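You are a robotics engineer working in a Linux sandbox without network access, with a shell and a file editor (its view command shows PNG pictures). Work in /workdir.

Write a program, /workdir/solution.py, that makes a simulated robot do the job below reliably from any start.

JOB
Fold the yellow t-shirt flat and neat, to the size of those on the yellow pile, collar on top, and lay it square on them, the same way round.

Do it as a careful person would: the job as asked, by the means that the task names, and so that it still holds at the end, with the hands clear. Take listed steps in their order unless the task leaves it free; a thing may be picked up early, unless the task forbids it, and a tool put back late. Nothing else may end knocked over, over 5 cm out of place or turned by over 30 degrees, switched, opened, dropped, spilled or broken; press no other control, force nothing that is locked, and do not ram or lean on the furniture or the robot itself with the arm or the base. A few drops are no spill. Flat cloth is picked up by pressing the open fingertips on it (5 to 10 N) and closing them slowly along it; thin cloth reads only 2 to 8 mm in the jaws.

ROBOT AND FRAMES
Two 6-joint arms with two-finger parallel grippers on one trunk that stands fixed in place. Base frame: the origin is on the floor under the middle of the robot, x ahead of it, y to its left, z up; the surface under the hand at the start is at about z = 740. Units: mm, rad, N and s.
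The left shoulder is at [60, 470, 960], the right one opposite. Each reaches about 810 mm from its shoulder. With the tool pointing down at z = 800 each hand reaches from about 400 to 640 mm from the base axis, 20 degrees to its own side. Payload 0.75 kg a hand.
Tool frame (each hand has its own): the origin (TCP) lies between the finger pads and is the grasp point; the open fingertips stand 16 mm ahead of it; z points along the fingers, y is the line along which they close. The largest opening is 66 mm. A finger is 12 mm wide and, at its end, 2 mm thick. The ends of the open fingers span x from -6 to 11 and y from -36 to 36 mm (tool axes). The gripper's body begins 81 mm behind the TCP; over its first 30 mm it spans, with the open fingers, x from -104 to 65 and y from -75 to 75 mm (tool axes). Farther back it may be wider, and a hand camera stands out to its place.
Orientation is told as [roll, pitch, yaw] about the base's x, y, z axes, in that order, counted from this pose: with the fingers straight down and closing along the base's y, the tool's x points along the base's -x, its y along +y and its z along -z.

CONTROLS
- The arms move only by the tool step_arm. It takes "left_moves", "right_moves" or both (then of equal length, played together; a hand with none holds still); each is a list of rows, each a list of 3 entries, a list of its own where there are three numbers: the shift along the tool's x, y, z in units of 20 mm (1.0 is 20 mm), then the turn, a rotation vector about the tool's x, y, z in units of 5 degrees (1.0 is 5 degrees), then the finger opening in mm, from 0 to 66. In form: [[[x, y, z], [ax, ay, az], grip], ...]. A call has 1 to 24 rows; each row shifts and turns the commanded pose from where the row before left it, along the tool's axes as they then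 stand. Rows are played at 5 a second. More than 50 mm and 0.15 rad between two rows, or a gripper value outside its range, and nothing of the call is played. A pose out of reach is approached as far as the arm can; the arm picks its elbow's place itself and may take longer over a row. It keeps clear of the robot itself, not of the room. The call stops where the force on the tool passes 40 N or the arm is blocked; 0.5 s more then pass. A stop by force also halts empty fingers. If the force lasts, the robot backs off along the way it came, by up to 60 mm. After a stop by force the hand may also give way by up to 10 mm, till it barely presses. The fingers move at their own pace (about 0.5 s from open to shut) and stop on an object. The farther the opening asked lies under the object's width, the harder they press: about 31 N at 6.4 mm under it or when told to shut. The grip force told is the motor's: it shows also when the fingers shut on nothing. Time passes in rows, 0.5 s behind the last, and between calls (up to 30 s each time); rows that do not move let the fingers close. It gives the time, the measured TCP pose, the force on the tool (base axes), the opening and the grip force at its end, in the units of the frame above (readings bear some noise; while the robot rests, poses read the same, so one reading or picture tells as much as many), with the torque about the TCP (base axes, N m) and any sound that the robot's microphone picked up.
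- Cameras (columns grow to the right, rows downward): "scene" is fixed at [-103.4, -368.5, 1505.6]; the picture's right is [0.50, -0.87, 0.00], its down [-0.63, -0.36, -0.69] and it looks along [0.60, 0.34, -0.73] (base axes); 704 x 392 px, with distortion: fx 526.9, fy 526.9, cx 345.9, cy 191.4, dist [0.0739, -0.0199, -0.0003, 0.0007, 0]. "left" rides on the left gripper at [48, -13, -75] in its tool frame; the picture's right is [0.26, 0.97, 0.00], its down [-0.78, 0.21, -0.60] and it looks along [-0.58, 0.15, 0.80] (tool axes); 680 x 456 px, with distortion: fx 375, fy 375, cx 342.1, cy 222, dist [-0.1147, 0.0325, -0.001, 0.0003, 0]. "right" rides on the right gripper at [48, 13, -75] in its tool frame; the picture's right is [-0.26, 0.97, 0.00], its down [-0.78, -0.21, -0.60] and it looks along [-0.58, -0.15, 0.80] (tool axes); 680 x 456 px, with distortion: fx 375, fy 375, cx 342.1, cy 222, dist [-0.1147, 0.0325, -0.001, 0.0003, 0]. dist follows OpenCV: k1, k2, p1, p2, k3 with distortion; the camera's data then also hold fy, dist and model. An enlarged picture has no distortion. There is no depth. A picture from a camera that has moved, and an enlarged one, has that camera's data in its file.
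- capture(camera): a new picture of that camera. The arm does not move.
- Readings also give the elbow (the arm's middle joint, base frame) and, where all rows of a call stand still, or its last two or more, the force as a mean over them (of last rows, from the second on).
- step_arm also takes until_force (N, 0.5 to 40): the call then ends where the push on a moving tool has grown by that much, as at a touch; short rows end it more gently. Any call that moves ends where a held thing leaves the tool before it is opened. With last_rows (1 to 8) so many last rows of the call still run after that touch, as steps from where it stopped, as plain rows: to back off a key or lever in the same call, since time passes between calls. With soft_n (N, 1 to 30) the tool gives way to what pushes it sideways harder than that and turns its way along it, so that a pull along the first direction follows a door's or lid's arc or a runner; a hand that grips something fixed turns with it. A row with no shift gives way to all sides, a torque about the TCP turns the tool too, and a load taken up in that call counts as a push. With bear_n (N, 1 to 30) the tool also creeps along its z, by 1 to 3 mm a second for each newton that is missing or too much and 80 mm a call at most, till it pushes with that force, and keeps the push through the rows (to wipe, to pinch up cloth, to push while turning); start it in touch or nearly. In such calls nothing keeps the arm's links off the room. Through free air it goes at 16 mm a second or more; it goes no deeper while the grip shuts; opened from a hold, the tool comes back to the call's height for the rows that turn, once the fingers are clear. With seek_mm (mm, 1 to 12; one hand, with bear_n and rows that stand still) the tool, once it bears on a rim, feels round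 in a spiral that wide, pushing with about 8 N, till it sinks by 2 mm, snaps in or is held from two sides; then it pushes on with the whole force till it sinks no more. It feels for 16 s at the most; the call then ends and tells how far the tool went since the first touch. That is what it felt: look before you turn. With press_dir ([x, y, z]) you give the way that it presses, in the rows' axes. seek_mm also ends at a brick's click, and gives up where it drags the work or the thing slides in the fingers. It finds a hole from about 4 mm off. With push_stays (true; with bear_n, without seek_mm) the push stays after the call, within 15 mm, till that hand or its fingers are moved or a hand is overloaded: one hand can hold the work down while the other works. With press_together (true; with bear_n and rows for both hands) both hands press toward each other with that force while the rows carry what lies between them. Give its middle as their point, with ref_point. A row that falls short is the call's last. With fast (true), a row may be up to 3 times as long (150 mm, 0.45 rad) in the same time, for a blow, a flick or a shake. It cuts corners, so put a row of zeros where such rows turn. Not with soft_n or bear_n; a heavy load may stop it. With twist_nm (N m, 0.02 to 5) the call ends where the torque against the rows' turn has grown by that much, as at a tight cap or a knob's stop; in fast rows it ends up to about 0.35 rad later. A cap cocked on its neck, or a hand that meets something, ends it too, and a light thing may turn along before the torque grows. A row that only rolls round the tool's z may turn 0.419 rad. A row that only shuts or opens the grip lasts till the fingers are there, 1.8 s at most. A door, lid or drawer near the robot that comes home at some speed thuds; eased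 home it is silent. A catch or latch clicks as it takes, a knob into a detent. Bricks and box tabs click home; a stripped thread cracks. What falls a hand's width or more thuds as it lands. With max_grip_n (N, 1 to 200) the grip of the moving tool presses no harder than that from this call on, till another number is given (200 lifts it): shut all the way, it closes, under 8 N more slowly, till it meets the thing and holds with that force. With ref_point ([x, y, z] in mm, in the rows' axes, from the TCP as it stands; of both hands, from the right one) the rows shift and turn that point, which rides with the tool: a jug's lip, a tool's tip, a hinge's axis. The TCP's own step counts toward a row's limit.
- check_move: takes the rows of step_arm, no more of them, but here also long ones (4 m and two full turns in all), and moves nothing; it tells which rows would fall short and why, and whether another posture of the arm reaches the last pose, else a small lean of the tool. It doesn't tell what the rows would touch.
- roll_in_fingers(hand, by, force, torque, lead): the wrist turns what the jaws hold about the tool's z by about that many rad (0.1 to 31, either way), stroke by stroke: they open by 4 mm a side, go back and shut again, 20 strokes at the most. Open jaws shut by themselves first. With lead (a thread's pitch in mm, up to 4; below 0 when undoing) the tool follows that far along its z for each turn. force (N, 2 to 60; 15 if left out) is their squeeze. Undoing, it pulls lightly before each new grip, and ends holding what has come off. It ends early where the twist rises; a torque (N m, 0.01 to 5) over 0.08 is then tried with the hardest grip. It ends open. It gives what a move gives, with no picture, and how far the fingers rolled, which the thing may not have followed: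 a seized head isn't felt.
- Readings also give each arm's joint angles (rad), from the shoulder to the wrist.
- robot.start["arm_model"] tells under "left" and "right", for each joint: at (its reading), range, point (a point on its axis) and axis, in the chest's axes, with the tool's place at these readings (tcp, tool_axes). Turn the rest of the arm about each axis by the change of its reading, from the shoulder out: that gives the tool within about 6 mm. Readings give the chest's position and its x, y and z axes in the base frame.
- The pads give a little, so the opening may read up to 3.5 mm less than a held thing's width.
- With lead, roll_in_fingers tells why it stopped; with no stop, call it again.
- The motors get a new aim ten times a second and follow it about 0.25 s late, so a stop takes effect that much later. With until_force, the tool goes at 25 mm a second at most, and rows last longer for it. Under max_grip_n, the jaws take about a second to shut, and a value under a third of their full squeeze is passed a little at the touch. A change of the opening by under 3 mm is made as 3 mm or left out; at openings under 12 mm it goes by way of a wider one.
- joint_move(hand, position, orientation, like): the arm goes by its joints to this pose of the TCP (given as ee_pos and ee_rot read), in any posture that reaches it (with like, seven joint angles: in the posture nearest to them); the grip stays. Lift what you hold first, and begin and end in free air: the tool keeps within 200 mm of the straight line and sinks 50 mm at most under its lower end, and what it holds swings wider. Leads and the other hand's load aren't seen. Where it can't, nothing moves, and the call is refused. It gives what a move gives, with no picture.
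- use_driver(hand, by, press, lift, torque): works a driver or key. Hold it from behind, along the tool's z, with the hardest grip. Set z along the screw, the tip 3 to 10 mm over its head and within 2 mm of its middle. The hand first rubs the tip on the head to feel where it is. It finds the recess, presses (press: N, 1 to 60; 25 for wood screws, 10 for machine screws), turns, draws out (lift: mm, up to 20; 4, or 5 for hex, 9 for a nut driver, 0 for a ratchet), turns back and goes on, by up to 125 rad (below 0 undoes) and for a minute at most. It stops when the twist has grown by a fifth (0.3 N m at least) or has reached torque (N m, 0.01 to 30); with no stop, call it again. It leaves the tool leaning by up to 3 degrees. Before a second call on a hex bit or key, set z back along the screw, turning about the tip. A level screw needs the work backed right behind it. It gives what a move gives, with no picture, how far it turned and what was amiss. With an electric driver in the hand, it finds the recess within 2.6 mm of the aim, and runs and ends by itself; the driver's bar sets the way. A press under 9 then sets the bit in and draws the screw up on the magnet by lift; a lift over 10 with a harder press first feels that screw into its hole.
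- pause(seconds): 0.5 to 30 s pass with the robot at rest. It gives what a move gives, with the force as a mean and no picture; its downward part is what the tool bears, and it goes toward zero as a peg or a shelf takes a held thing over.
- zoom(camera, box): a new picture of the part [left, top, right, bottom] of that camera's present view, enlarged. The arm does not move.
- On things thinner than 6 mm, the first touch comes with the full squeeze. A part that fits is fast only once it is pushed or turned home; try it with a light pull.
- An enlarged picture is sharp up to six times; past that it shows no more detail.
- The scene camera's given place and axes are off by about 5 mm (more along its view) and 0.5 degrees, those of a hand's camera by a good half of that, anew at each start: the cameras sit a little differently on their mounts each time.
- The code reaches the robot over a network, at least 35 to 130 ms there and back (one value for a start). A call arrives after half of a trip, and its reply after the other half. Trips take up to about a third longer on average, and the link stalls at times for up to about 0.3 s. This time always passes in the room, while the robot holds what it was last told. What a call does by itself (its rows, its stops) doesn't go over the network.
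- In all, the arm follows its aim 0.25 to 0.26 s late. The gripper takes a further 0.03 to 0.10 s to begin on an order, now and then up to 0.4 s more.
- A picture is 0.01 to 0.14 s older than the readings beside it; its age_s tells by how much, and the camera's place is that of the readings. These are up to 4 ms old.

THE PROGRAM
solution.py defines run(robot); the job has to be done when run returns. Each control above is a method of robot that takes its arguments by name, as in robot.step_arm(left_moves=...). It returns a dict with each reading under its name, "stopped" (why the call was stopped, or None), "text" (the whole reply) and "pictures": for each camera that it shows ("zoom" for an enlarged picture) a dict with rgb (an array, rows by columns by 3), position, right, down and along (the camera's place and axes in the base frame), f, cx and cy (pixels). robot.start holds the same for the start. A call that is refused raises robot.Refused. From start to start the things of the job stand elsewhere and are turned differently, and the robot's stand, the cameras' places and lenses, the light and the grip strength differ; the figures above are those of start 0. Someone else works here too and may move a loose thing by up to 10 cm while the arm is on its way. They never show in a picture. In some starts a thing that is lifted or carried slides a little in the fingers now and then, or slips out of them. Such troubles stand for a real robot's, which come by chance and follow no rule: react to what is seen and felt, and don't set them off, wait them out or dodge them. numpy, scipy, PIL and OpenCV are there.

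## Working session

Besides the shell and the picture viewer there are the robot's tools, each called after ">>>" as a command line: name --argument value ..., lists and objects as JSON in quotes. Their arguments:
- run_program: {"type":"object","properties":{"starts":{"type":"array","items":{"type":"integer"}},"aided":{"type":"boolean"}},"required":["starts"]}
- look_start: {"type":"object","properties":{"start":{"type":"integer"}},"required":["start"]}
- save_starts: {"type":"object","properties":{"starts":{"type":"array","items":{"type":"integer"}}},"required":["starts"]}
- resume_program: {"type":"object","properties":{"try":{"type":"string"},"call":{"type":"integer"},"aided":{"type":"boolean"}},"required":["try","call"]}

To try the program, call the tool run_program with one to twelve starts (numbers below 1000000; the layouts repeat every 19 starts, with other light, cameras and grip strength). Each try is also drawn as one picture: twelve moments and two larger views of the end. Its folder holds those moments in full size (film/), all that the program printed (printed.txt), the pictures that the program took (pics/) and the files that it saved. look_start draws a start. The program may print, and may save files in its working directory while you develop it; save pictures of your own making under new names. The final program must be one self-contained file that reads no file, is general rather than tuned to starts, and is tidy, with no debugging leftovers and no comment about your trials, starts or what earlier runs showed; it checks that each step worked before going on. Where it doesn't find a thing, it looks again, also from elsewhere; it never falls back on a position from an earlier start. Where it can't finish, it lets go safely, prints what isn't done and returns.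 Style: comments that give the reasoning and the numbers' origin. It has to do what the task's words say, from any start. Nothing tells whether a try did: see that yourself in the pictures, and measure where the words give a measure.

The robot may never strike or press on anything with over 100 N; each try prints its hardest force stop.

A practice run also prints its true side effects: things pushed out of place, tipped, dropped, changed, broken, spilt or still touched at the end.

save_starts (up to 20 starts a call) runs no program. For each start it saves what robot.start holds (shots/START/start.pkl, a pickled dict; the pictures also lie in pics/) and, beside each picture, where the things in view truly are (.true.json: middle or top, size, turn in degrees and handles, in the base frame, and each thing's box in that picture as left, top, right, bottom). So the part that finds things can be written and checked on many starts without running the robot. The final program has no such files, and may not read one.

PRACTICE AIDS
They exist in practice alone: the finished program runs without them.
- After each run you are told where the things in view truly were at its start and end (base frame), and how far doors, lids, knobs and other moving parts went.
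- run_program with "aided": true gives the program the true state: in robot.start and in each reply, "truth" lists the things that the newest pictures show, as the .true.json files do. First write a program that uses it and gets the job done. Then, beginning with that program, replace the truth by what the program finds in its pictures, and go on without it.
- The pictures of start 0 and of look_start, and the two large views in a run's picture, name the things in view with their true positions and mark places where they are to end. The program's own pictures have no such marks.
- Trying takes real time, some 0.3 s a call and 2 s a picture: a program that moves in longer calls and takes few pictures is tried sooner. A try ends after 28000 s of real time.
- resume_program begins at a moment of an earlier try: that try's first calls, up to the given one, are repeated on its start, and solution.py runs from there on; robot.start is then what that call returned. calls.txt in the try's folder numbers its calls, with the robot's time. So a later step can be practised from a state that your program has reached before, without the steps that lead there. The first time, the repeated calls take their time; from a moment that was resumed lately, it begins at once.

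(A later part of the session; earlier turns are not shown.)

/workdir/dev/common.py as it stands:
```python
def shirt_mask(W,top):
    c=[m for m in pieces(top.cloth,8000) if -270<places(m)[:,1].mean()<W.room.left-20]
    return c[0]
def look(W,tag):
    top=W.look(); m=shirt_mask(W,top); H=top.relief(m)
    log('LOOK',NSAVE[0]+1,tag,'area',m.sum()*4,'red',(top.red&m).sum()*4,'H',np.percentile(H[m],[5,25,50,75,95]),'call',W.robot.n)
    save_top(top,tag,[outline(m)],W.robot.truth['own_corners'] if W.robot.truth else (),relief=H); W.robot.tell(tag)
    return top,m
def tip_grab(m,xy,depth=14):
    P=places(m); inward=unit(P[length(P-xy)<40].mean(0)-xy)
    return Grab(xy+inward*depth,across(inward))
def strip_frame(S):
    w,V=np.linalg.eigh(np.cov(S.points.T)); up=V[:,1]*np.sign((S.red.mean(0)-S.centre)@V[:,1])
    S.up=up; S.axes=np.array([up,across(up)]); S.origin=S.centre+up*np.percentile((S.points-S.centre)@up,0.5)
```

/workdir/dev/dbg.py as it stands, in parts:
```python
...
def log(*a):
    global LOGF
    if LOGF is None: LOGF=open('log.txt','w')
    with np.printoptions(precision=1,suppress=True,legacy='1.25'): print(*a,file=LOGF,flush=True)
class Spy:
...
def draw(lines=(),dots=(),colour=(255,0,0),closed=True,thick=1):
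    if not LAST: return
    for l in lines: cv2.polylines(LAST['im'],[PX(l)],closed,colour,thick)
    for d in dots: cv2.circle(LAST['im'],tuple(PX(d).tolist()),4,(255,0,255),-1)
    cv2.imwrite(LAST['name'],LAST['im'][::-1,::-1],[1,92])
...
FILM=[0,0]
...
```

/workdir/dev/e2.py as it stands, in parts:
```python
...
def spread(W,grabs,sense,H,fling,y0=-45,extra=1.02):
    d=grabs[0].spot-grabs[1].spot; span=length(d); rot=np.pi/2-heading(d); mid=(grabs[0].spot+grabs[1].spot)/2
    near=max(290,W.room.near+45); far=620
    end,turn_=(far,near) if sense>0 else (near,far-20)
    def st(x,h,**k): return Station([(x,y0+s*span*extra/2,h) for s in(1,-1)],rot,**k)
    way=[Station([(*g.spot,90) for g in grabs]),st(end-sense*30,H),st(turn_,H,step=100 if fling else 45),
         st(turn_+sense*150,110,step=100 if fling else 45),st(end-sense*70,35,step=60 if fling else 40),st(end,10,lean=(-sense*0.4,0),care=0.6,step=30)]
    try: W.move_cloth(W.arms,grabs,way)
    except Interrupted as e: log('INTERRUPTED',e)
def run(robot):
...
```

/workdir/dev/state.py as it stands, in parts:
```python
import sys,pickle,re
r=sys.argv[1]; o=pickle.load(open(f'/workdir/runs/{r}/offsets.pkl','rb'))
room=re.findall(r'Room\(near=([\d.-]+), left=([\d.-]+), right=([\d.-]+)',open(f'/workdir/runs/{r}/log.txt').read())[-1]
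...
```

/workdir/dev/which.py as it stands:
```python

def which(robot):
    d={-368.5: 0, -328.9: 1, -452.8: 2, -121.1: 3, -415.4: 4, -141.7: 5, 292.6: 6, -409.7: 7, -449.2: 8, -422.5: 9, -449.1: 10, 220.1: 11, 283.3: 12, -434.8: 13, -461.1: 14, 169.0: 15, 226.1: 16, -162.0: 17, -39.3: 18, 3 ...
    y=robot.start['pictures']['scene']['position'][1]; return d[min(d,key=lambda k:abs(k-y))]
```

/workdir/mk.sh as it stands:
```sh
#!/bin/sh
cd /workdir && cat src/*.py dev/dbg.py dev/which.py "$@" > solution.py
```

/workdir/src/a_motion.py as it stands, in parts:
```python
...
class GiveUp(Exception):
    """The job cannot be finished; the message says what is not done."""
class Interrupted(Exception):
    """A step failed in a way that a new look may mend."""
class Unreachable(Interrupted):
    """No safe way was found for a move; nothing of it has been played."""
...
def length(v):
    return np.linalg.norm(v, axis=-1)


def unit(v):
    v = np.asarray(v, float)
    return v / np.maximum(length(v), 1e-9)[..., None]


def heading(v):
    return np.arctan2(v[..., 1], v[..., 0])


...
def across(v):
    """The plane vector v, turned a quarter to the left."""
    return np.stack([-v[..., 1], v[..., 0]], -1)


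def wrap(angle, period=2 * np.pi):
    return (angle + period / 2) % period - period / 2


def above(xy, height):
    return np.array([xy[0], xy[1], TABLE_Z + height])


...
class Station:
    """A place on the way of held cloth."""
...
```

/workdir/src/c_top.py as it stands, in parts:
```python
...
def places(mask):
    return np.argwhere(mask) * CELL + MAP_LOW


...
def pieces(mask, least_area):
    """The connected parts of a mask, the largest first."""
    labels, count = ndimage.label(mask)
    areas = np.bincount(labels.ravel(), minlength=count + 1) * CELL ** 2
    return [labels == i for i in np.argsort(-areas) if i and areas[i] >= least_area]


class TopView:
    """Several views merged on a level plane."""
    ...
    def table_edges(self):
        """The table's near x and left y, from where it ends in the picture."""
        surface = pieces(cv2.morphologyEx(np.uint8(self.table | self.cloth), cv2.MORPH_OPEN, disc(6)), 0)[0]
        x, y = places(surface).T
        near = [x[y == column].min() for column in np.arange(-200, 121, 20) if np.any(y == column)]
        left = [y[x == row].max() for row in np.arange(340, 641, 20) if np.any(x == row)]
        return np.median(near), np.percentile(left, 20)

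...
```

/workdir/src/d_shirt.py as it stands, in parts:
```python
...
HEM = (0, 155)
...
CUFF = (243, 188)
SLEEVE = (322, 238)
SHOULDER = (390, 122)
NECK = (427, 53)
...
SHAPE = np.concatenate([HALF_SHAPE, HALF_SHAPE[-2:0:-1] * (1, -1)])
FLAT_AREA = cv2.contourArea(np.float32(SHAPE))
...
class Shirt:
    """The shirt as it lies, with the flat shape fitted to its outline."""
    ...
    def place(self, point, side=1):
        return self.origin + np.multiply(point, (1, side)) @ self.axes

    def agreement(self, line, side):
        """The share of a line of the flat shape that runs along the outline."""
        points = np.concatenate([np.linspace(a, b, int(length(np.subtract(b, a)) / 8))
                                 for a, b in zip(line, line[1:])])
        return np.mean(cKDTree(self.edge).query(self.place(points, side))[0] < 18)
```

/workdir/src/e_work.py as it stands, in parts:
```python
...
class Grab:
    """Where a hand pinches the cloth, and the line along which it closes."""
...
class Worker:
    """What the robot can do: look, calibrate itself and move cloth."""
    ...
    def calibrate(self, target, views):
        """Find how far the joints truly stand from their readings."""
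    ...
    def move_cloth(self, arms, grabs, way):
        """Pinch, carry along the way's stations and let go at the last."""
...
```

View /workdir/pics/a.jpg

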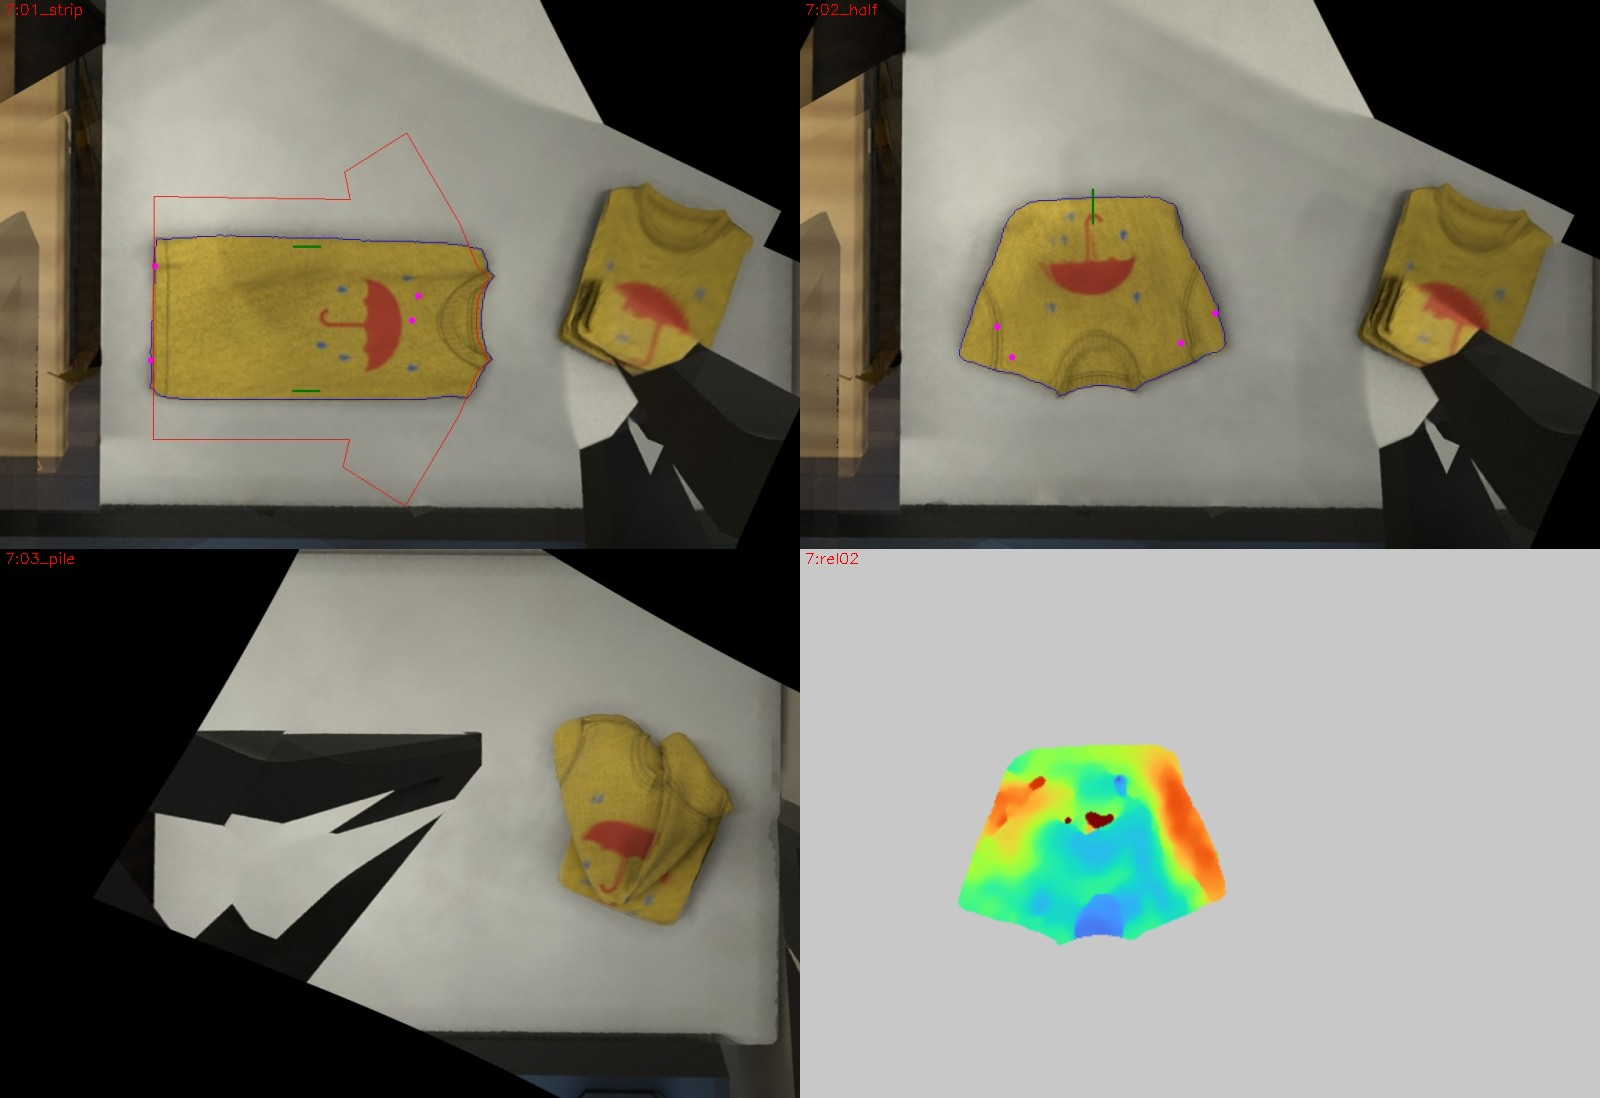

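View /workdir/pics/b.jpg

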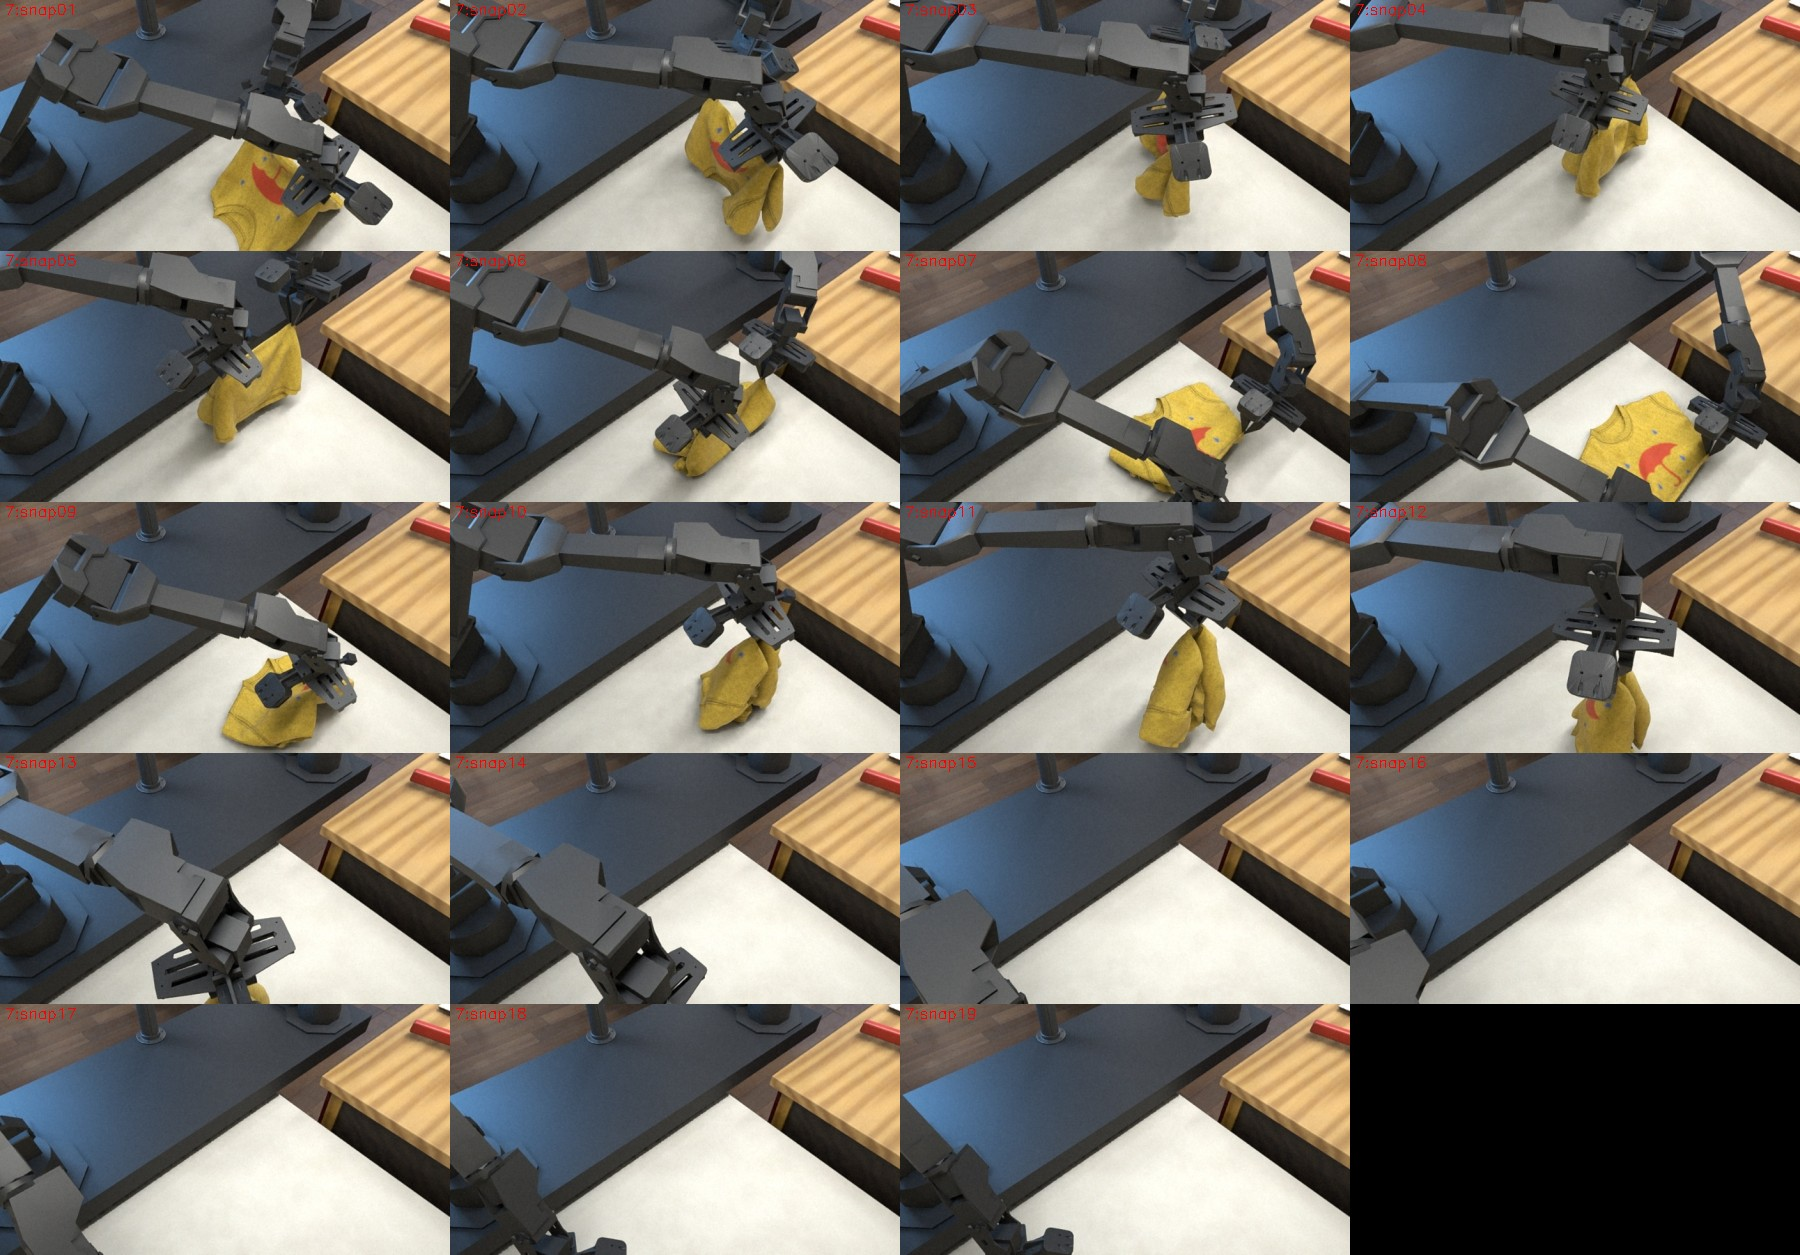

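```bash
cd /workdir && cat >> src/d_shirt.py <<'E'

    def openness(self, side):
        """How surely the hem corner and the shoulder of one side lie in place, 0 to 1."""
        return min(self.agreement([(0, 70), HEM, (230, 153)], side),
                   self.agreement([(356, 180), SHOULDER, NECK], side))

    def local(self, points):
        return (points - self.origin) @ self.axes.T

    def corner(self, point, side, outward, within=45):
        """The outline's outermost point near a point of the flat shape."""
        distances = length(self.edge - self.place(point, side))
        near = self.edge[distances < max(within, distances.min() + 15)]
        return near[np.argmax(near @ (np.multiply(outward, (1, side)) @ self.axes))]

    def rim(self, start, outward, inset=0.0):
        """Where the line from start leaves the cloth for good, less an inset."""
        offsets = self.points - start
        on_line = np.abs(offsets @ across(outward)) < 5
        if not on_line.any():
            raise Interrupted("the shirt does not lie as expected")
        return start + ((offsets[on_line] @ outward).max() - inset) * outward

    def height_at(self, spot):
        return np.median(self.heights[self.mask][np.argsort(length(self.points - spot))[:150]])
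E
cat > dev/e3.py <<'E'

FOLD=88; WIDTH=180
def attempt(W,arms,options):
    for grabs,way in options:
        try: return W.move_cloth(arms,grabs,way)
        except Unreachable as e: log('  unreachable',e)
    raise Unreachable('no option')
def lay_ways(W,grabs,span,sense,H,end=None,care=0.6):
    d=grabs[0].spot-grabs[1].spot; rot=wrap(np.pi/2-heading(d)); near=max(295,W.room.near+40)
    for dx,dy in((0,0),(25,15),(50,30)):
        yl=min(W.room.left-68,span/2-40)-dy
        e,t=(610-dx,near) if sense>0 else (near+dy,600-dx)
        if end: e=end-sense*dy
        st=lambda x,h,**k:Station([(x,yl,h),(x,yl-span,h)],rot,**k)
        yield grabs,[Station([(*g.spot,100) for g in grabs]),st(e-sense*50,H),st(t,H,step=80),st(t+sense*120,110,step=70),st(e-sense*65,40),st(e,10,lean=(-sense*0.6,0),care=care,step=30)]
def drag_out(W,S,g):
    x0=max(300,W.room.near+50); a0=heading(g.spot-S.centre); tw=wrap(np.radians(130)-a0)
    attempt(W,[W.right],[([g],[Station([(*g.spot,300)]),Station([(600,-210,470)],tw/2),Station([(x0/2+290,-40,210)],tw),Station([(x0,110,12)],tw)])])
def flatten(W,over):
    for i in range(7):
      try:
        top,m=look(W,'spread'); S=Shirt(top,m); q={s:S.openness(s) for s in(1,-1)}
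        O=S.edge[::3]; D=length(O[:,None]-O); a,b=O[list(np.unravel_index(D.argmax(),D.shape))]
        log('  state',q,'area',round(S.area/FLAT_AREA,2),'print',round(S.print_share,2),'up',S.up,'diam',D.max().round())
        side=max(q,key=lambda s:q[s]+0.3*S.agreement([CUFF,SLEEVE,SHOULDER],s)); out=S.axes[1]*side
        if q[side]>0.7 and S.area>0.45*FLAT_AREA:
            draw([S.place(SHAPE)],colour=(0,0,255))
            if S.up[1]<-0.3: drag_out(W,S,tip_grab(m,S.corner(NECK,side,(1,0)))); continue
            hem=S.corner(HEM,side,(-1,1)); horn=S.corner(NECK,side,(1,0),25); sense=np.sign(-side)
            a=S.rim(horn+out*(FOLD-NECK[1]),S.up,18); b=S.rim(hem-out*(HEM[1]-FOLD),-S.up,14); base=np.percentile(S.heights[m],10)
            thick=[S.height_at(p)-base for p in(a,b)]; log('  thick',thick)
            if S.print_share>0.6 and S.area>0.75*FLAT_AREA and max(thick)<9 and sense==(1 if over else -1):
                grabs=[Grab(a,out),Grab(b,out)]
                attempt(W,W.arms,lay_ways(W,grabs,length(a-b)+18,-1,335,care=1)); return
            grabs=[tip_grab(m,S.corner(SLEEVE,side,(0.4,1))),tip_grab(m,hem)]
            attempt(W,W.arms,lay_ways(W,grabs,length(grabs[0].spot-grabs[1].spot)+14,sense*(1 if S.print_share>0.15 else -1),390))
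        elif D.max()>350:
            if (a-b)@(-0.3,1)<0: a,b=b,a
            grabs=[tip_grab(m,a),tip_grab(m,b)]; sense=-1 if len(S.red)<30 or (S.red.mean(0)-a)@across(b-a)>0 else 1
            attempt(W,W.arms,lay_ways(W,grabs,length(grabs[0].spot-grabs[1].spot)+12,sense,340))
        else: drag_out(W,S,tip_grab(m,S.edge[np.argmax(length(S.edge-S.centre)+0.3*S.edge[:,0])]))
      except Interrupted as e: log('INTERRUPTED',e)
    raise GiveUp('not flat')
def crease_frame(S):
    """frame from the near crease: origin at its hem end"""
    ys=np.linspace(*np.percentile(S.points[:,1],[8,88]),15); P=np.array([S.rim(np.array([400,y]),np.array([-1.,0])) for y in ys])
    k,c=np.polyfit(P[:,1],P[:,0],1); S.up=unit([k,1]); S.axes=np.array([S.up,across(S.up)]); out=-S.axes[1]
    S.origin=S.rim(np.array([c,0])+out*WIDTH/2,-S.up); return out
def fold2_under(W):
    top,m=look(W,'one'); S=Shirt(top,m); out=crease_frame(S); p=S.origin+out*(WIDTH/2-6)
    grabs=[Grab(S.rim(p,S.up,18),out),Grab(S.rim(p,-S.up,14),out)]
    st=lambda v,h,**k:Station([(*(g.spot+v*out+s*9*S.up),h) for g,s in zip(grabs,(1,-1))],step=30,**k)
    W.move_cloth(W.arms,grabs,[st(-55,90),st(-150,160),st(-85,135),st(-38,65),st(-16,10,lean=-0.6*out,care=1)])
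def fold2_over(W):
    top,m=look(W,'one'); S=Shirt(top,m); out=crease_frame(S)
    tip=S.corner(SLEEVE,-1,(0.2,1),60); g=tip_grab(m,tip,18)
    grabs=[Grab(g.spot,out),Grab(S.corner(HEM,-1,(-1,1))+14*S.up-13*out,out)]
    d=[(g.spot-S.origin)@out-WIDTH/2 for g in grabs]; log('d',d)
    st=lambda f,hf,**k:Station([(*(g.spot-f*(2*x-18)*out+s*4*S.up),14+hf*x) for g,x,s in zip(grabs,d,(1,-1))],step=25,**k)
    W.move_cloth(W.arms,grabs,[st(0.2,0.4),st(0.5,0.55),st(0.8,0.35),st(1,0,lean=0.8*out,care=1)])
def half(W,over):
    top,m=look(W,'strip'); S=Shirt(top,m); out=crease_frame(S)
    ends=[[S.rim(S.origin+u*S.up,out*s) for s in(1,-1)] for u in(30,120,210,290,360)]; log('widths',[length(a-b).round() for a,b in ends])
    mids=np.mean(ends,1); up=unit(mids[-1]-mids[0])
    grabs=[Grab(S.rim(e-s*16*out,up,15),up) for e,s in zip(ends[-1],(1,-1))]
    mid=(grabs[0].spot+grabs[1].spot)/2; Ln=(mid-S.origin)@up; log('length',Ln)
    st=lambda s,h,**k:Station([(*(g.spot-s*up+k_*4*out),h) for g,k_ in zip(grabs,(1,-1))],step=30,**k)
    if over:
        s0=mid[1]-(W.room.left-35)
        way=[st(s0/2,130),st(s0,Ln-105),st(s0,Ln-175),st(s0+50,Ln-200),st(s0+125,110),st(s0+170,25,lean=0.8*up,care=1)]
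    else:
        s0=mid[1]-210
        way=[st(s0/2,170),st(s0,Ln-65),st(s0+200,Ln-45),st(s0+390,Ln-75),st(s0+400,Ln-105),st(s0+400,Ln-175),st(s0+350,Ln-200),st(s0+275,110),st(s0+230,25,lean=-0.8*up,care=1)]
    FILM[0]=0 if not over else 6
    W.move_cloth(W.arms,grabs,way); FILM[0]=0
def start(W):
    top=W.look()
    c=np.median([places(m).mean(0) for v in top.views for m in pieces(TopView([v],30).cloth,5000) if -260<places(m)[:,1].mean()<150],axis=0)
    t=time.process_time(); q=W.calibrate(above(c,22),top.views); log('cal',c,q,time.process_time()-t,[(np.degrees(a.offset),a.mount[3:]) for a in W.arms])
    pickle.dump([(a.offset,a.mount) for a in W.arms],open('offsets.pkl','wb'))
    W.room.near,W.room.left=TopView(top.views).table_edges(); log(W.room)
def run(robot):
    n=which(robot); robot=Spy(robot); W=Worker(robot); robot.motion=M=W.motion; L,R=W.arms
    try:
        start(W); over=n%3>0; log('variant',over)
        flatten(W,over)
        (fold2_over if over else fold2_under)(W)
        half(W,over)
        look(W,'packet')
    except Exception as e: log(traceback.format_exc()); print(repr(e)[:100])
E
./mk.sh dev/common.py dev/e3.py; python3 - <<'E'
import cv2,numpy as np
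# mirrored test pictures (collar to the left)
def mir(f,o,c=-75,rot=False):
    im=cv2.imread('/workdir/runs/'+f); g=im.copy(); hsv=cv2.cvtColor(im,cv2.COLOR_BGR2HSV); m=np.uint8(hsv[...,1]>100); m[:,:135]=0; m[:,640:]=0
    m=cv2.dilate(cv2.morphologyEx(m,cv2.MORPH_CLOSE,np.ones((25,25))),np.ones((3,3))); g[:640,135:]=175
    A=np.float32([[-1,0,2*(319-c)],[0,-1 if rot else 1,2*(819-450) if rot else 0]]); w=cv2.warpAffine(im,A,im.shape[1::-1]); mm=cv2.warpAffine(m,A,im.shape[1::-1])>0
    g[mm]=w[mm]; cv2.imwrite('/workdir/pics/'+o,g)
mir('008_start7/top02_drag.jpg','m2.png',-55,True); mir('010_start7/top01_flat.jpg','m3.png',-65);mir('010_start7/top02_side.jpg','m4.png');mir('010_start7/top03_side.jpg','m5.png')
E
for s in 7 6; do python3 dev/fake.py $s runs/008_start7/top01_heap.jpg pics/m[2-5].png; grep -v '^  #' /tmp/fk/log.txt | grep -v 'TRUTH\|LOOK'| cut -c1-220 | head -24; done
```

```text
cal [381.3 -90.3] 0.9995721925133689 7.265121362 [(array([-0.,  0., -0.,  0.,  0., -0.]), array([ 0., -0.,  0.])), (array([ 0.,  0., -0.,  0.,  0.,  0.]), array([ 0., -0., -0.]))]
Room(near=176.0, left=190.0, right=-580.0)
variant True
  state {1: 0.15789473684210525, -1: 0.0} area 0.21 print 0.06 up [0.8 0.5] diam 216.0
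MOVE ['right'] [(array([474.2, -63.5]), -58.0)] to [[300, 110, 12]]
  plan cost 0.63 cpu 0.4 [('r', 'off', 0.0, 'z0', array([0., 0.]), 'z1', array([-0. ,  0.2]))]
  state {1: 0.0, -1: 0.0} area 0.35 print 0.8 up [0.8 0.6] diam 438.0
MOVE ['left', 'right'] [(array([328.6,  98.8]), 49.0), (array([ 638.2, -173.4]), -101.0)] to [[295.0, 122.0, 10.0], [295.0, -302.0, 10.0]]
  plan cost 1.38 cpu 1.3 [('l', 'off', -0.0, 'z0', array([-0.,  0.]), 'z1', array([0.2, 0. ])), ('r', 'off', 0.0, 'z0', array([ 0.5, -0.1]), 'z1', array([ 0.1, -0.1]))]
  state {1: 1.0, -1: 1.0} area 0.95 print 1.39 up [0.1 1. ] diam 488.0
  thick [0.19339943, 0.10890722]
MOVE ['left', 'right'] [(array([292.6,  85.9]), 64.0), (array([ 292.8, -259.1]), 129.0)] to [[295.0, 122.0, 10.0], [295.0, -237.0, 10.0]]
  plan cost 1.14 cpu 1.3 [('l', 'off', 0.0, 'z0', array([-0.,  0.]), 'z1', array([0.2, 0.1])), ('r', 'off', -0.0, 'z0', array([-0.1, -0.1]), 'z1', array([ 0.2, -0. ]))]
  state {1: 0.13157894736842105, -1: 1.0} area 0.82 print 1.16 up [0. 1.] diam 473.0
  thick [0.13605404, 0.080896854]
MOVE ['left', 'right'] [(array([491., 124.]), -0.0), (array([ 495., -258.]), -0.0)] to [[295.0, 122.0, 10.0], [295.0, -278.0, 10.0]]
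  plan cost 1.09 cpu 1.6 [('l', 'off', 0.0, 'z0', array([ 0., -0.]), 'z1', array([ 0.2, -0. ])), ('r', 'off', 0.0, 'z0', array([0., 0.]), 'z1', array([ 0.2, -0. ]))]
d [-2.9052163917109795, 3.5580917700292645]
MOVE ['left', 'right'] [(array([490.1,  96.3]), -0.0), (array([ 495.1, -255.9]), -0.0)] to [[514.0, 100.0, 14.0], [506.0, -260.0, 14.0]]
  plan cost 0.81 cpu 0.5 [('l', 'off', 0.0, 'z0', array([-0.,  0.]), 'z1', array([0.5, 0.2])), ('r', 'off', -0.0, 'z0', array([-0., -0.]), 'z1', array([ 0.3, -0. ]))]
widths [202.0, 204.0, 202.0, 198.0, 194.0]
length 401.9552348385051
MOVE ['left', 'right'] [(array([491.7, 133. ]), 90.0), (array([329.8, 123. ]), 90.0)] to [[497.0, -10.0, 25.0], [327.0, -20.0, 25.0]]
  plan cost 4.18 cpu 1.8 [('l', 'off', 30.0, 'z0', array([0.3, 0.2]), 'z1', array([ 0.5, -0.1])), ('r', 'off', 30.0, 'z0', array([0.4, 0.3]), 'z1', array([0.2, 0.3]))]
cal [381.4 -90.3] 1.0 7.8962018910000005 [(array([ 0.,  0.,  0.,  0., -0.,  0.]), array([-0. , -0. , -0.1])), (array([ 0.,  0., -0., -0.,  0.,  0.]), array([-0.,  0.,  0.]))]
Room(near=176.0, left=190.0, right=-580.0)
variant False
  state {1: 0.15789473684210525, -1: 0.0} area 0.21 print 0.06 up [0.8 0.5] diam 215.0
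MOVE ['right'] [(array([474.2, -63.6]), -57.0)] to [[300, 110, 12]]
  plan cost 0.65 cpu 0.4 [('r', 'off', 0.0, 'z0', array([0.1, 0.1]), 'z1', array([-0. ,  0.2]))]
  state {1: 0.0, -1: 0.0} area 0.35 print 0.79 up [0.8 0.6] diam 439.0
MOVE ['left', 'right'] [(array([329.1, 101.4]), 41.0), (array([ 636.5, -174.3]), -105.0)] to [[295.0, 122.0, 10.0], [295.0, -303.0, 10.0]]
  plan cost 1.37 cpu 1.4 [('l', 'off', -0.0, 'z0', array([ 0., -0.]), 'z1', array([0.2, 0.1])), ('r', 'off', 0.0, 'z0', array([ 0.5, -0.1]), 'z1', array([ 0.2, -0.1]))]
  state {1: 1.0, -1: 1.0} area 0.95 print 1.37 up [0.1 1. ] diam 489.0
  thick [0.15669823, 0.12997007]
MOVE ['left', 'right'] [(array([371.3, 114.2]), 177.0), (array([ 349.4, -262.3]), 177.0)] to [[295.0, 122.0, 10.0], [295.0, -273.0, 10.0]]
  plan cost 1.12 cpu 1.3 [('l', 'off', -0.0, 'z0', array([-0.,  0.]), 'z1', array([0.2, 0. ])), ('r', 'off', -0.0, 'z0', array([-0., -0.]), 'z1', array([0.2, 0. ]))]
MOVE ['left', 'right'] [(array([482.5, 128. ]), -0.0), (array([ 479.2, -260. ]), -0.0)] to [[467.0, 137.0, 10.0], [463.0, -269.0, 10.0]]
  plan cost 0.67 cpu 0.9 [('l', 'off', -0.0, 'z0', array([0. , 0.2]), 'z1', array([-0.2,  0.2])), ('r', 'off', -0.0, 'z0', array([0., 0.]), 'z1', array([-0.3,  0. ]))]
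widths [202.0, 204.0, 202.0, 198.0, 194.0]
length 401.9493674282995
MOVE ['left', 'right'] [(array([491.7, 133. ]), 90.0), (array([329.8, 123. ]), 90.0)] to [[497.0, -15.0, 25.0], [327.0, -25.0, 25.0]]
  plan cost 5.23 cpu 2.9 [('l', 'off', 30.0, 'z0', array([0.3, 0.2]), 'z1', array([ 0. , -0.7])), ('r', 'off', 30.0, 'z0', array([0.4, 0.3]), 'z1', array([ 0. , -0.4]))]
```

```bash
cd /workdir && ls && wc -l src/*.py dev/*.py && cat dev/e3.py
```

```text
dev
mk.sh
old
pics
runs
shots
solution.py
src
start0
  394 src/a_motion.py
  173 src/b_camera.py
   81 src/c_top.py
   93 src/d_shirt.py
  106 src/e_work.py
   85 dev/cal1.py
   14 dev/common.py
   82 dev/dbg.py
   86 dev/e1.py
   41 dev/e2.py
   90 dev/e3.py
   19 dev/f1.py
   23 dev/f2.py
   44 dev/fake.py
   77 dev/lib0.py
   10 dev/off.py
   12 dev/sheet.py
    5 dev/st.py
    9 dev/state.py
   18 dev/tops.py
   33 dev/vis.py
    4 dev/which.py
 1499 total

FOLD=88; WIDTH=180
def attempt(W,arms,options):
    for grabs,way in options:
        try: return W.move_cloth(arms,grabs,way)
        except Unreachable as e: log('  unreachable',e)
    raise Unreachable('no option')
def lay_ways(W,grabs,span,sense,H,end=None,care=0.6):
    d=grabs[0].spot-grabs[1].spot; rot=wrap(np.pi/2-heading(d)); near=max(295,W.room.near+40)
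    for dx,dy in((0,0),(25,15),(50,30)):
        yl=min(W.room.left-68,span/2-40)-dy
        e,t=(610-dx,near) if sense>0 else (near+dy,600-dx)
        if end: e=end-sense*dy
        st=lambda x,h,**k:Station([(x,yl,h),(x,yl-span,h)],rot,**k)
        yield grabs,[Station([(*g.spot,100) for g in grabs]),st(e-sense*50,H),st(t,H,step=80),st(t+sense*120,110,step=70),st(e-sense*65,40),st(e,10,lean=(-sense*0.6,0),care=care,step=30)]
def drag_out(W,S,g):
    x0=max(300,W.room.near+50); a0=heading(g.spot-S.centre); tw=wrap(np.radians(130)-a0)
    attempt(W,[W.right],[([g],[Station([(*g.spot,300)]),Station([(600,-210,470)],tw/2),Station([(x0/2+290,-40,210)],tw),Station([(x0,110,12)],tw)])])
def flatten(W,over):
    for i in range(7):
      try:
        top,m=look(W,'spread'); S=Shirt(top,m); q={s:S.openness(s) for s in(1,-1)}
        O=S.edge[::3]; D=length(O[:,None]-O); a,b=O[list(np.unravel_index(D.argmax(),D.shape))]
        log('  state',q,'area',round(S.area/FLAT_AREA,2),'print',round(S.print_share,2),'up',S.up,'diam',D.max().round())
        side=max(q,key=lambda s:q[s]+0.3*S.agreement([CUFF,SLEEVE,SHOULDER],s)); out=S.axes[1]*side
        if q[side]>0.7 and S.area>0.45*FLAT_AREA:
            draw([S.place(SHAPE)],colour=(0,0,255))
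            if S.up[1]<-0.3: drag_out(W,S,tip_grab(m,S.corner(NECK,side,(1,0)))); continue
            hem=S.corner(HEM,side,(-1,1)); horn=S.corner(NECK,side,(1,0),25); sense=np.sign(-side)
            a=S.rim(horn+out*(FOLD-NECK[1]),S.up,18); b=S.rim(hem-out*(HEM[1]-FOLD),-S.up,14); base=np.percentile(S.heights[m],10)
            thick=[S.height_at(p)-base for p in(a,b)]; log('  thick',thick)
            if S.print_share>0.6 and S.area>0.75*FLAT_AREA and max(thick)<9 and sense==(1 if over else -1):
                grabs=[Grab(a,out),Grab(b,out)]
                attempt(W,W.arms,lay_ways(W,grabs,length(a-b)+18,-1,335,care=1)); return
            grabs=[tip_grab(m,S.corner(SLEEVE,side,(0.4,1))),tip_grab(m,hem)]
            attempt(W,W.arms,lay_ways(W,grabs,length(grabs[0].spot-grabs[1].spot)+14,sense*(1 if S.print_share>0.15 else -1),390))
        elif D.max()>350:
            if (a-b)@(-0.3,1)<0: a,b=b,a
            grabs=[tip_grab(m,a),tip_grab(m,b)]; sense=-1 if len(S.red)<30 or (S.red.mean(0)-a)@across(b-a)>0 else 1
            attempt(W,W.arms,lay_ways(W,grabs,length(grabs[0].spot-grabs[1].spot)+12,sense,340))
        else: drag_out(W,S,tip_grab(m,S.edge[np.argmax(length(S.edge-S.centre)+0.3*S.edge[:,0])]))
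      except Interrupted as e: log('INTERRUPTED',e)
    raise GiveUp('not flat')
def crease_frame(S):
    """frame from the near crease: origin at its hem end"""
    ys=np.linspace(*np.percentile(S.points[:,1],[8,88]),15); P=np.array([S.rim(np.array([400,y]),np.array([-1.,0])) for y in ys])
    k,c=np.polyfit(P[:,1],P[:,0],1); S.up=unit([k,1]); S.axes=np.array([S.up,across(S.up)]); out=-S.axes[1]
    S.origin=S.rim(np.array([c,0])+out*WIDTH/2,-S.up); return out
def fold2_under(W):
    top,m=look(W,'one'); S=Shirt(top,m); out=crease_frame(S); p=S.origin+out*(WIDTH/2-6)
    grabs=[Grab(S.rim(p,S.up,18),out),Grab(S.rim(p,-S.up,14),out)]
    st=lambda v,h,**k:Station([(*(g.spot+v*out+s*9*S.up),h) for g,s in zip(grabs,(1,-1))],step=30,**k)
    W.move_cloth(W.arms,grabs,[st(-55,90),st(-150,160),st(-85,135),st(-38,65),st(-16,10,lean=-0.6*out,care=1)])
def fold2_over(W):
    top,m=look(W,'one'); S=Shirt(top,m); out=crease_frame(S)
    tip=S.corner(SLEEVE,-1,(0.2,1),60); g=tip_grab(m,tip,18)
    grabs=[Grab(g.spot,out),Grab(S.corner(HEM,-1,(-1,1))+14*S.up-13*out,out)]
    d=[(g.spot-S.origin)@out-WIDTH/2 for g in grabs]; log('d',d)
    st=lambda f,hf,**k:Station([(*(g.spot-f*(2*x-18)*out+s*4*S.up),14+hf*x) for g,x,s in zip(grabs,d,(1,-1))],step=25,**k)
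    W.move_cloth(W.arms,grabs,[st(0.2,0.4),st(0.5,0.55),st(0.8,0.35),st(1,0,lean=0.8*out,care=1)])
def half(W,over):
    top,m=look(W,'strip'); S=Shirt(top,m); out=crease_frame(S)
    ends=[[S.rim(S.origin+u*S.up,out*s) for s in(1,-1)] for u in(30,120,210,290,360)]; log('widths',[length(a-b).round() for a,b in ends])
    mids=np.mean(ends,1); up=unit(mids[-1]-mids[0])
    grabs=[Grab(S.rim(e-s*16*out,up,15),up) for e,s in zip(ends[-1],(1,-1))]
    mid=(grabs[0].spot+grabs[1].spot)/2; Ln=(mid-S.origin)@up; log('length',Ln)
    st=lambda s,h,**k:Station([(*(g.spot-s*up+k_*4*out),h) for g,k_ in zip(grabs,(1,-1))],step=30,**k)
    if over:
        s0=mid[1]-(W.room.left-35)
        way=[st(s0/2,130),st(s0,Ln-105),st(s0,Ln-175),st(s0+50,Ln-200),st(s0+125,110),st(s0+170,25,lean=0.8*up,care=1)]
    else:
        s0=mid[1]-210
        way=[st(s0/2,170),st(s0,Ln-65),st(s0+200,Ln-45),st(s0+390,Ln-75),st(s0+400,Ln-105),st(s0+400,Ln-175),st(s0+350,Ln-200),st(s0+275,110),st(s0+230,25,lean=-0.8*up,care=1)]
    FILM[0]=0 if not over else 6
    W.move_cloth(W.arms,grabs,way); FILM[0]=0
def start(W):
    top=W.look()
    c=np.median([places(m).mean(0) for v in top.views for m in pieces(TopView([v],30).cloth,5000) if -260<places(m)[:,1].mean()<150],axis=0)
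    t=time.process_time(); q=W.calibrate(above(c,22),top.views); log('cal',c,q,time.process_time()-t,[(np.degrees(a.offset),a.mount[3:]) for a in W.arms])
    pickle.dump([(a.offset,a.mount) for a in W.arms],open('offsets.pkl','wb'))
    W.room.near,W.room.left=TopView(top.views).table_edges(); log(W.room)
def run(robot):
    n=which(robot); robot=Spy(robot); W=Worker(robot); robot.motion=M=W.motion; L,R=W.arms
    try:
        start(W); over=n%3>0; log('variant',over)
        flatten(W,over)
        (fold2_over if over else fold2_under)(W)
        half(W,over)
        look(W,'packet')
    except Exception as e: log(traceback.format_exc()); print(repr(e)[:100])
```

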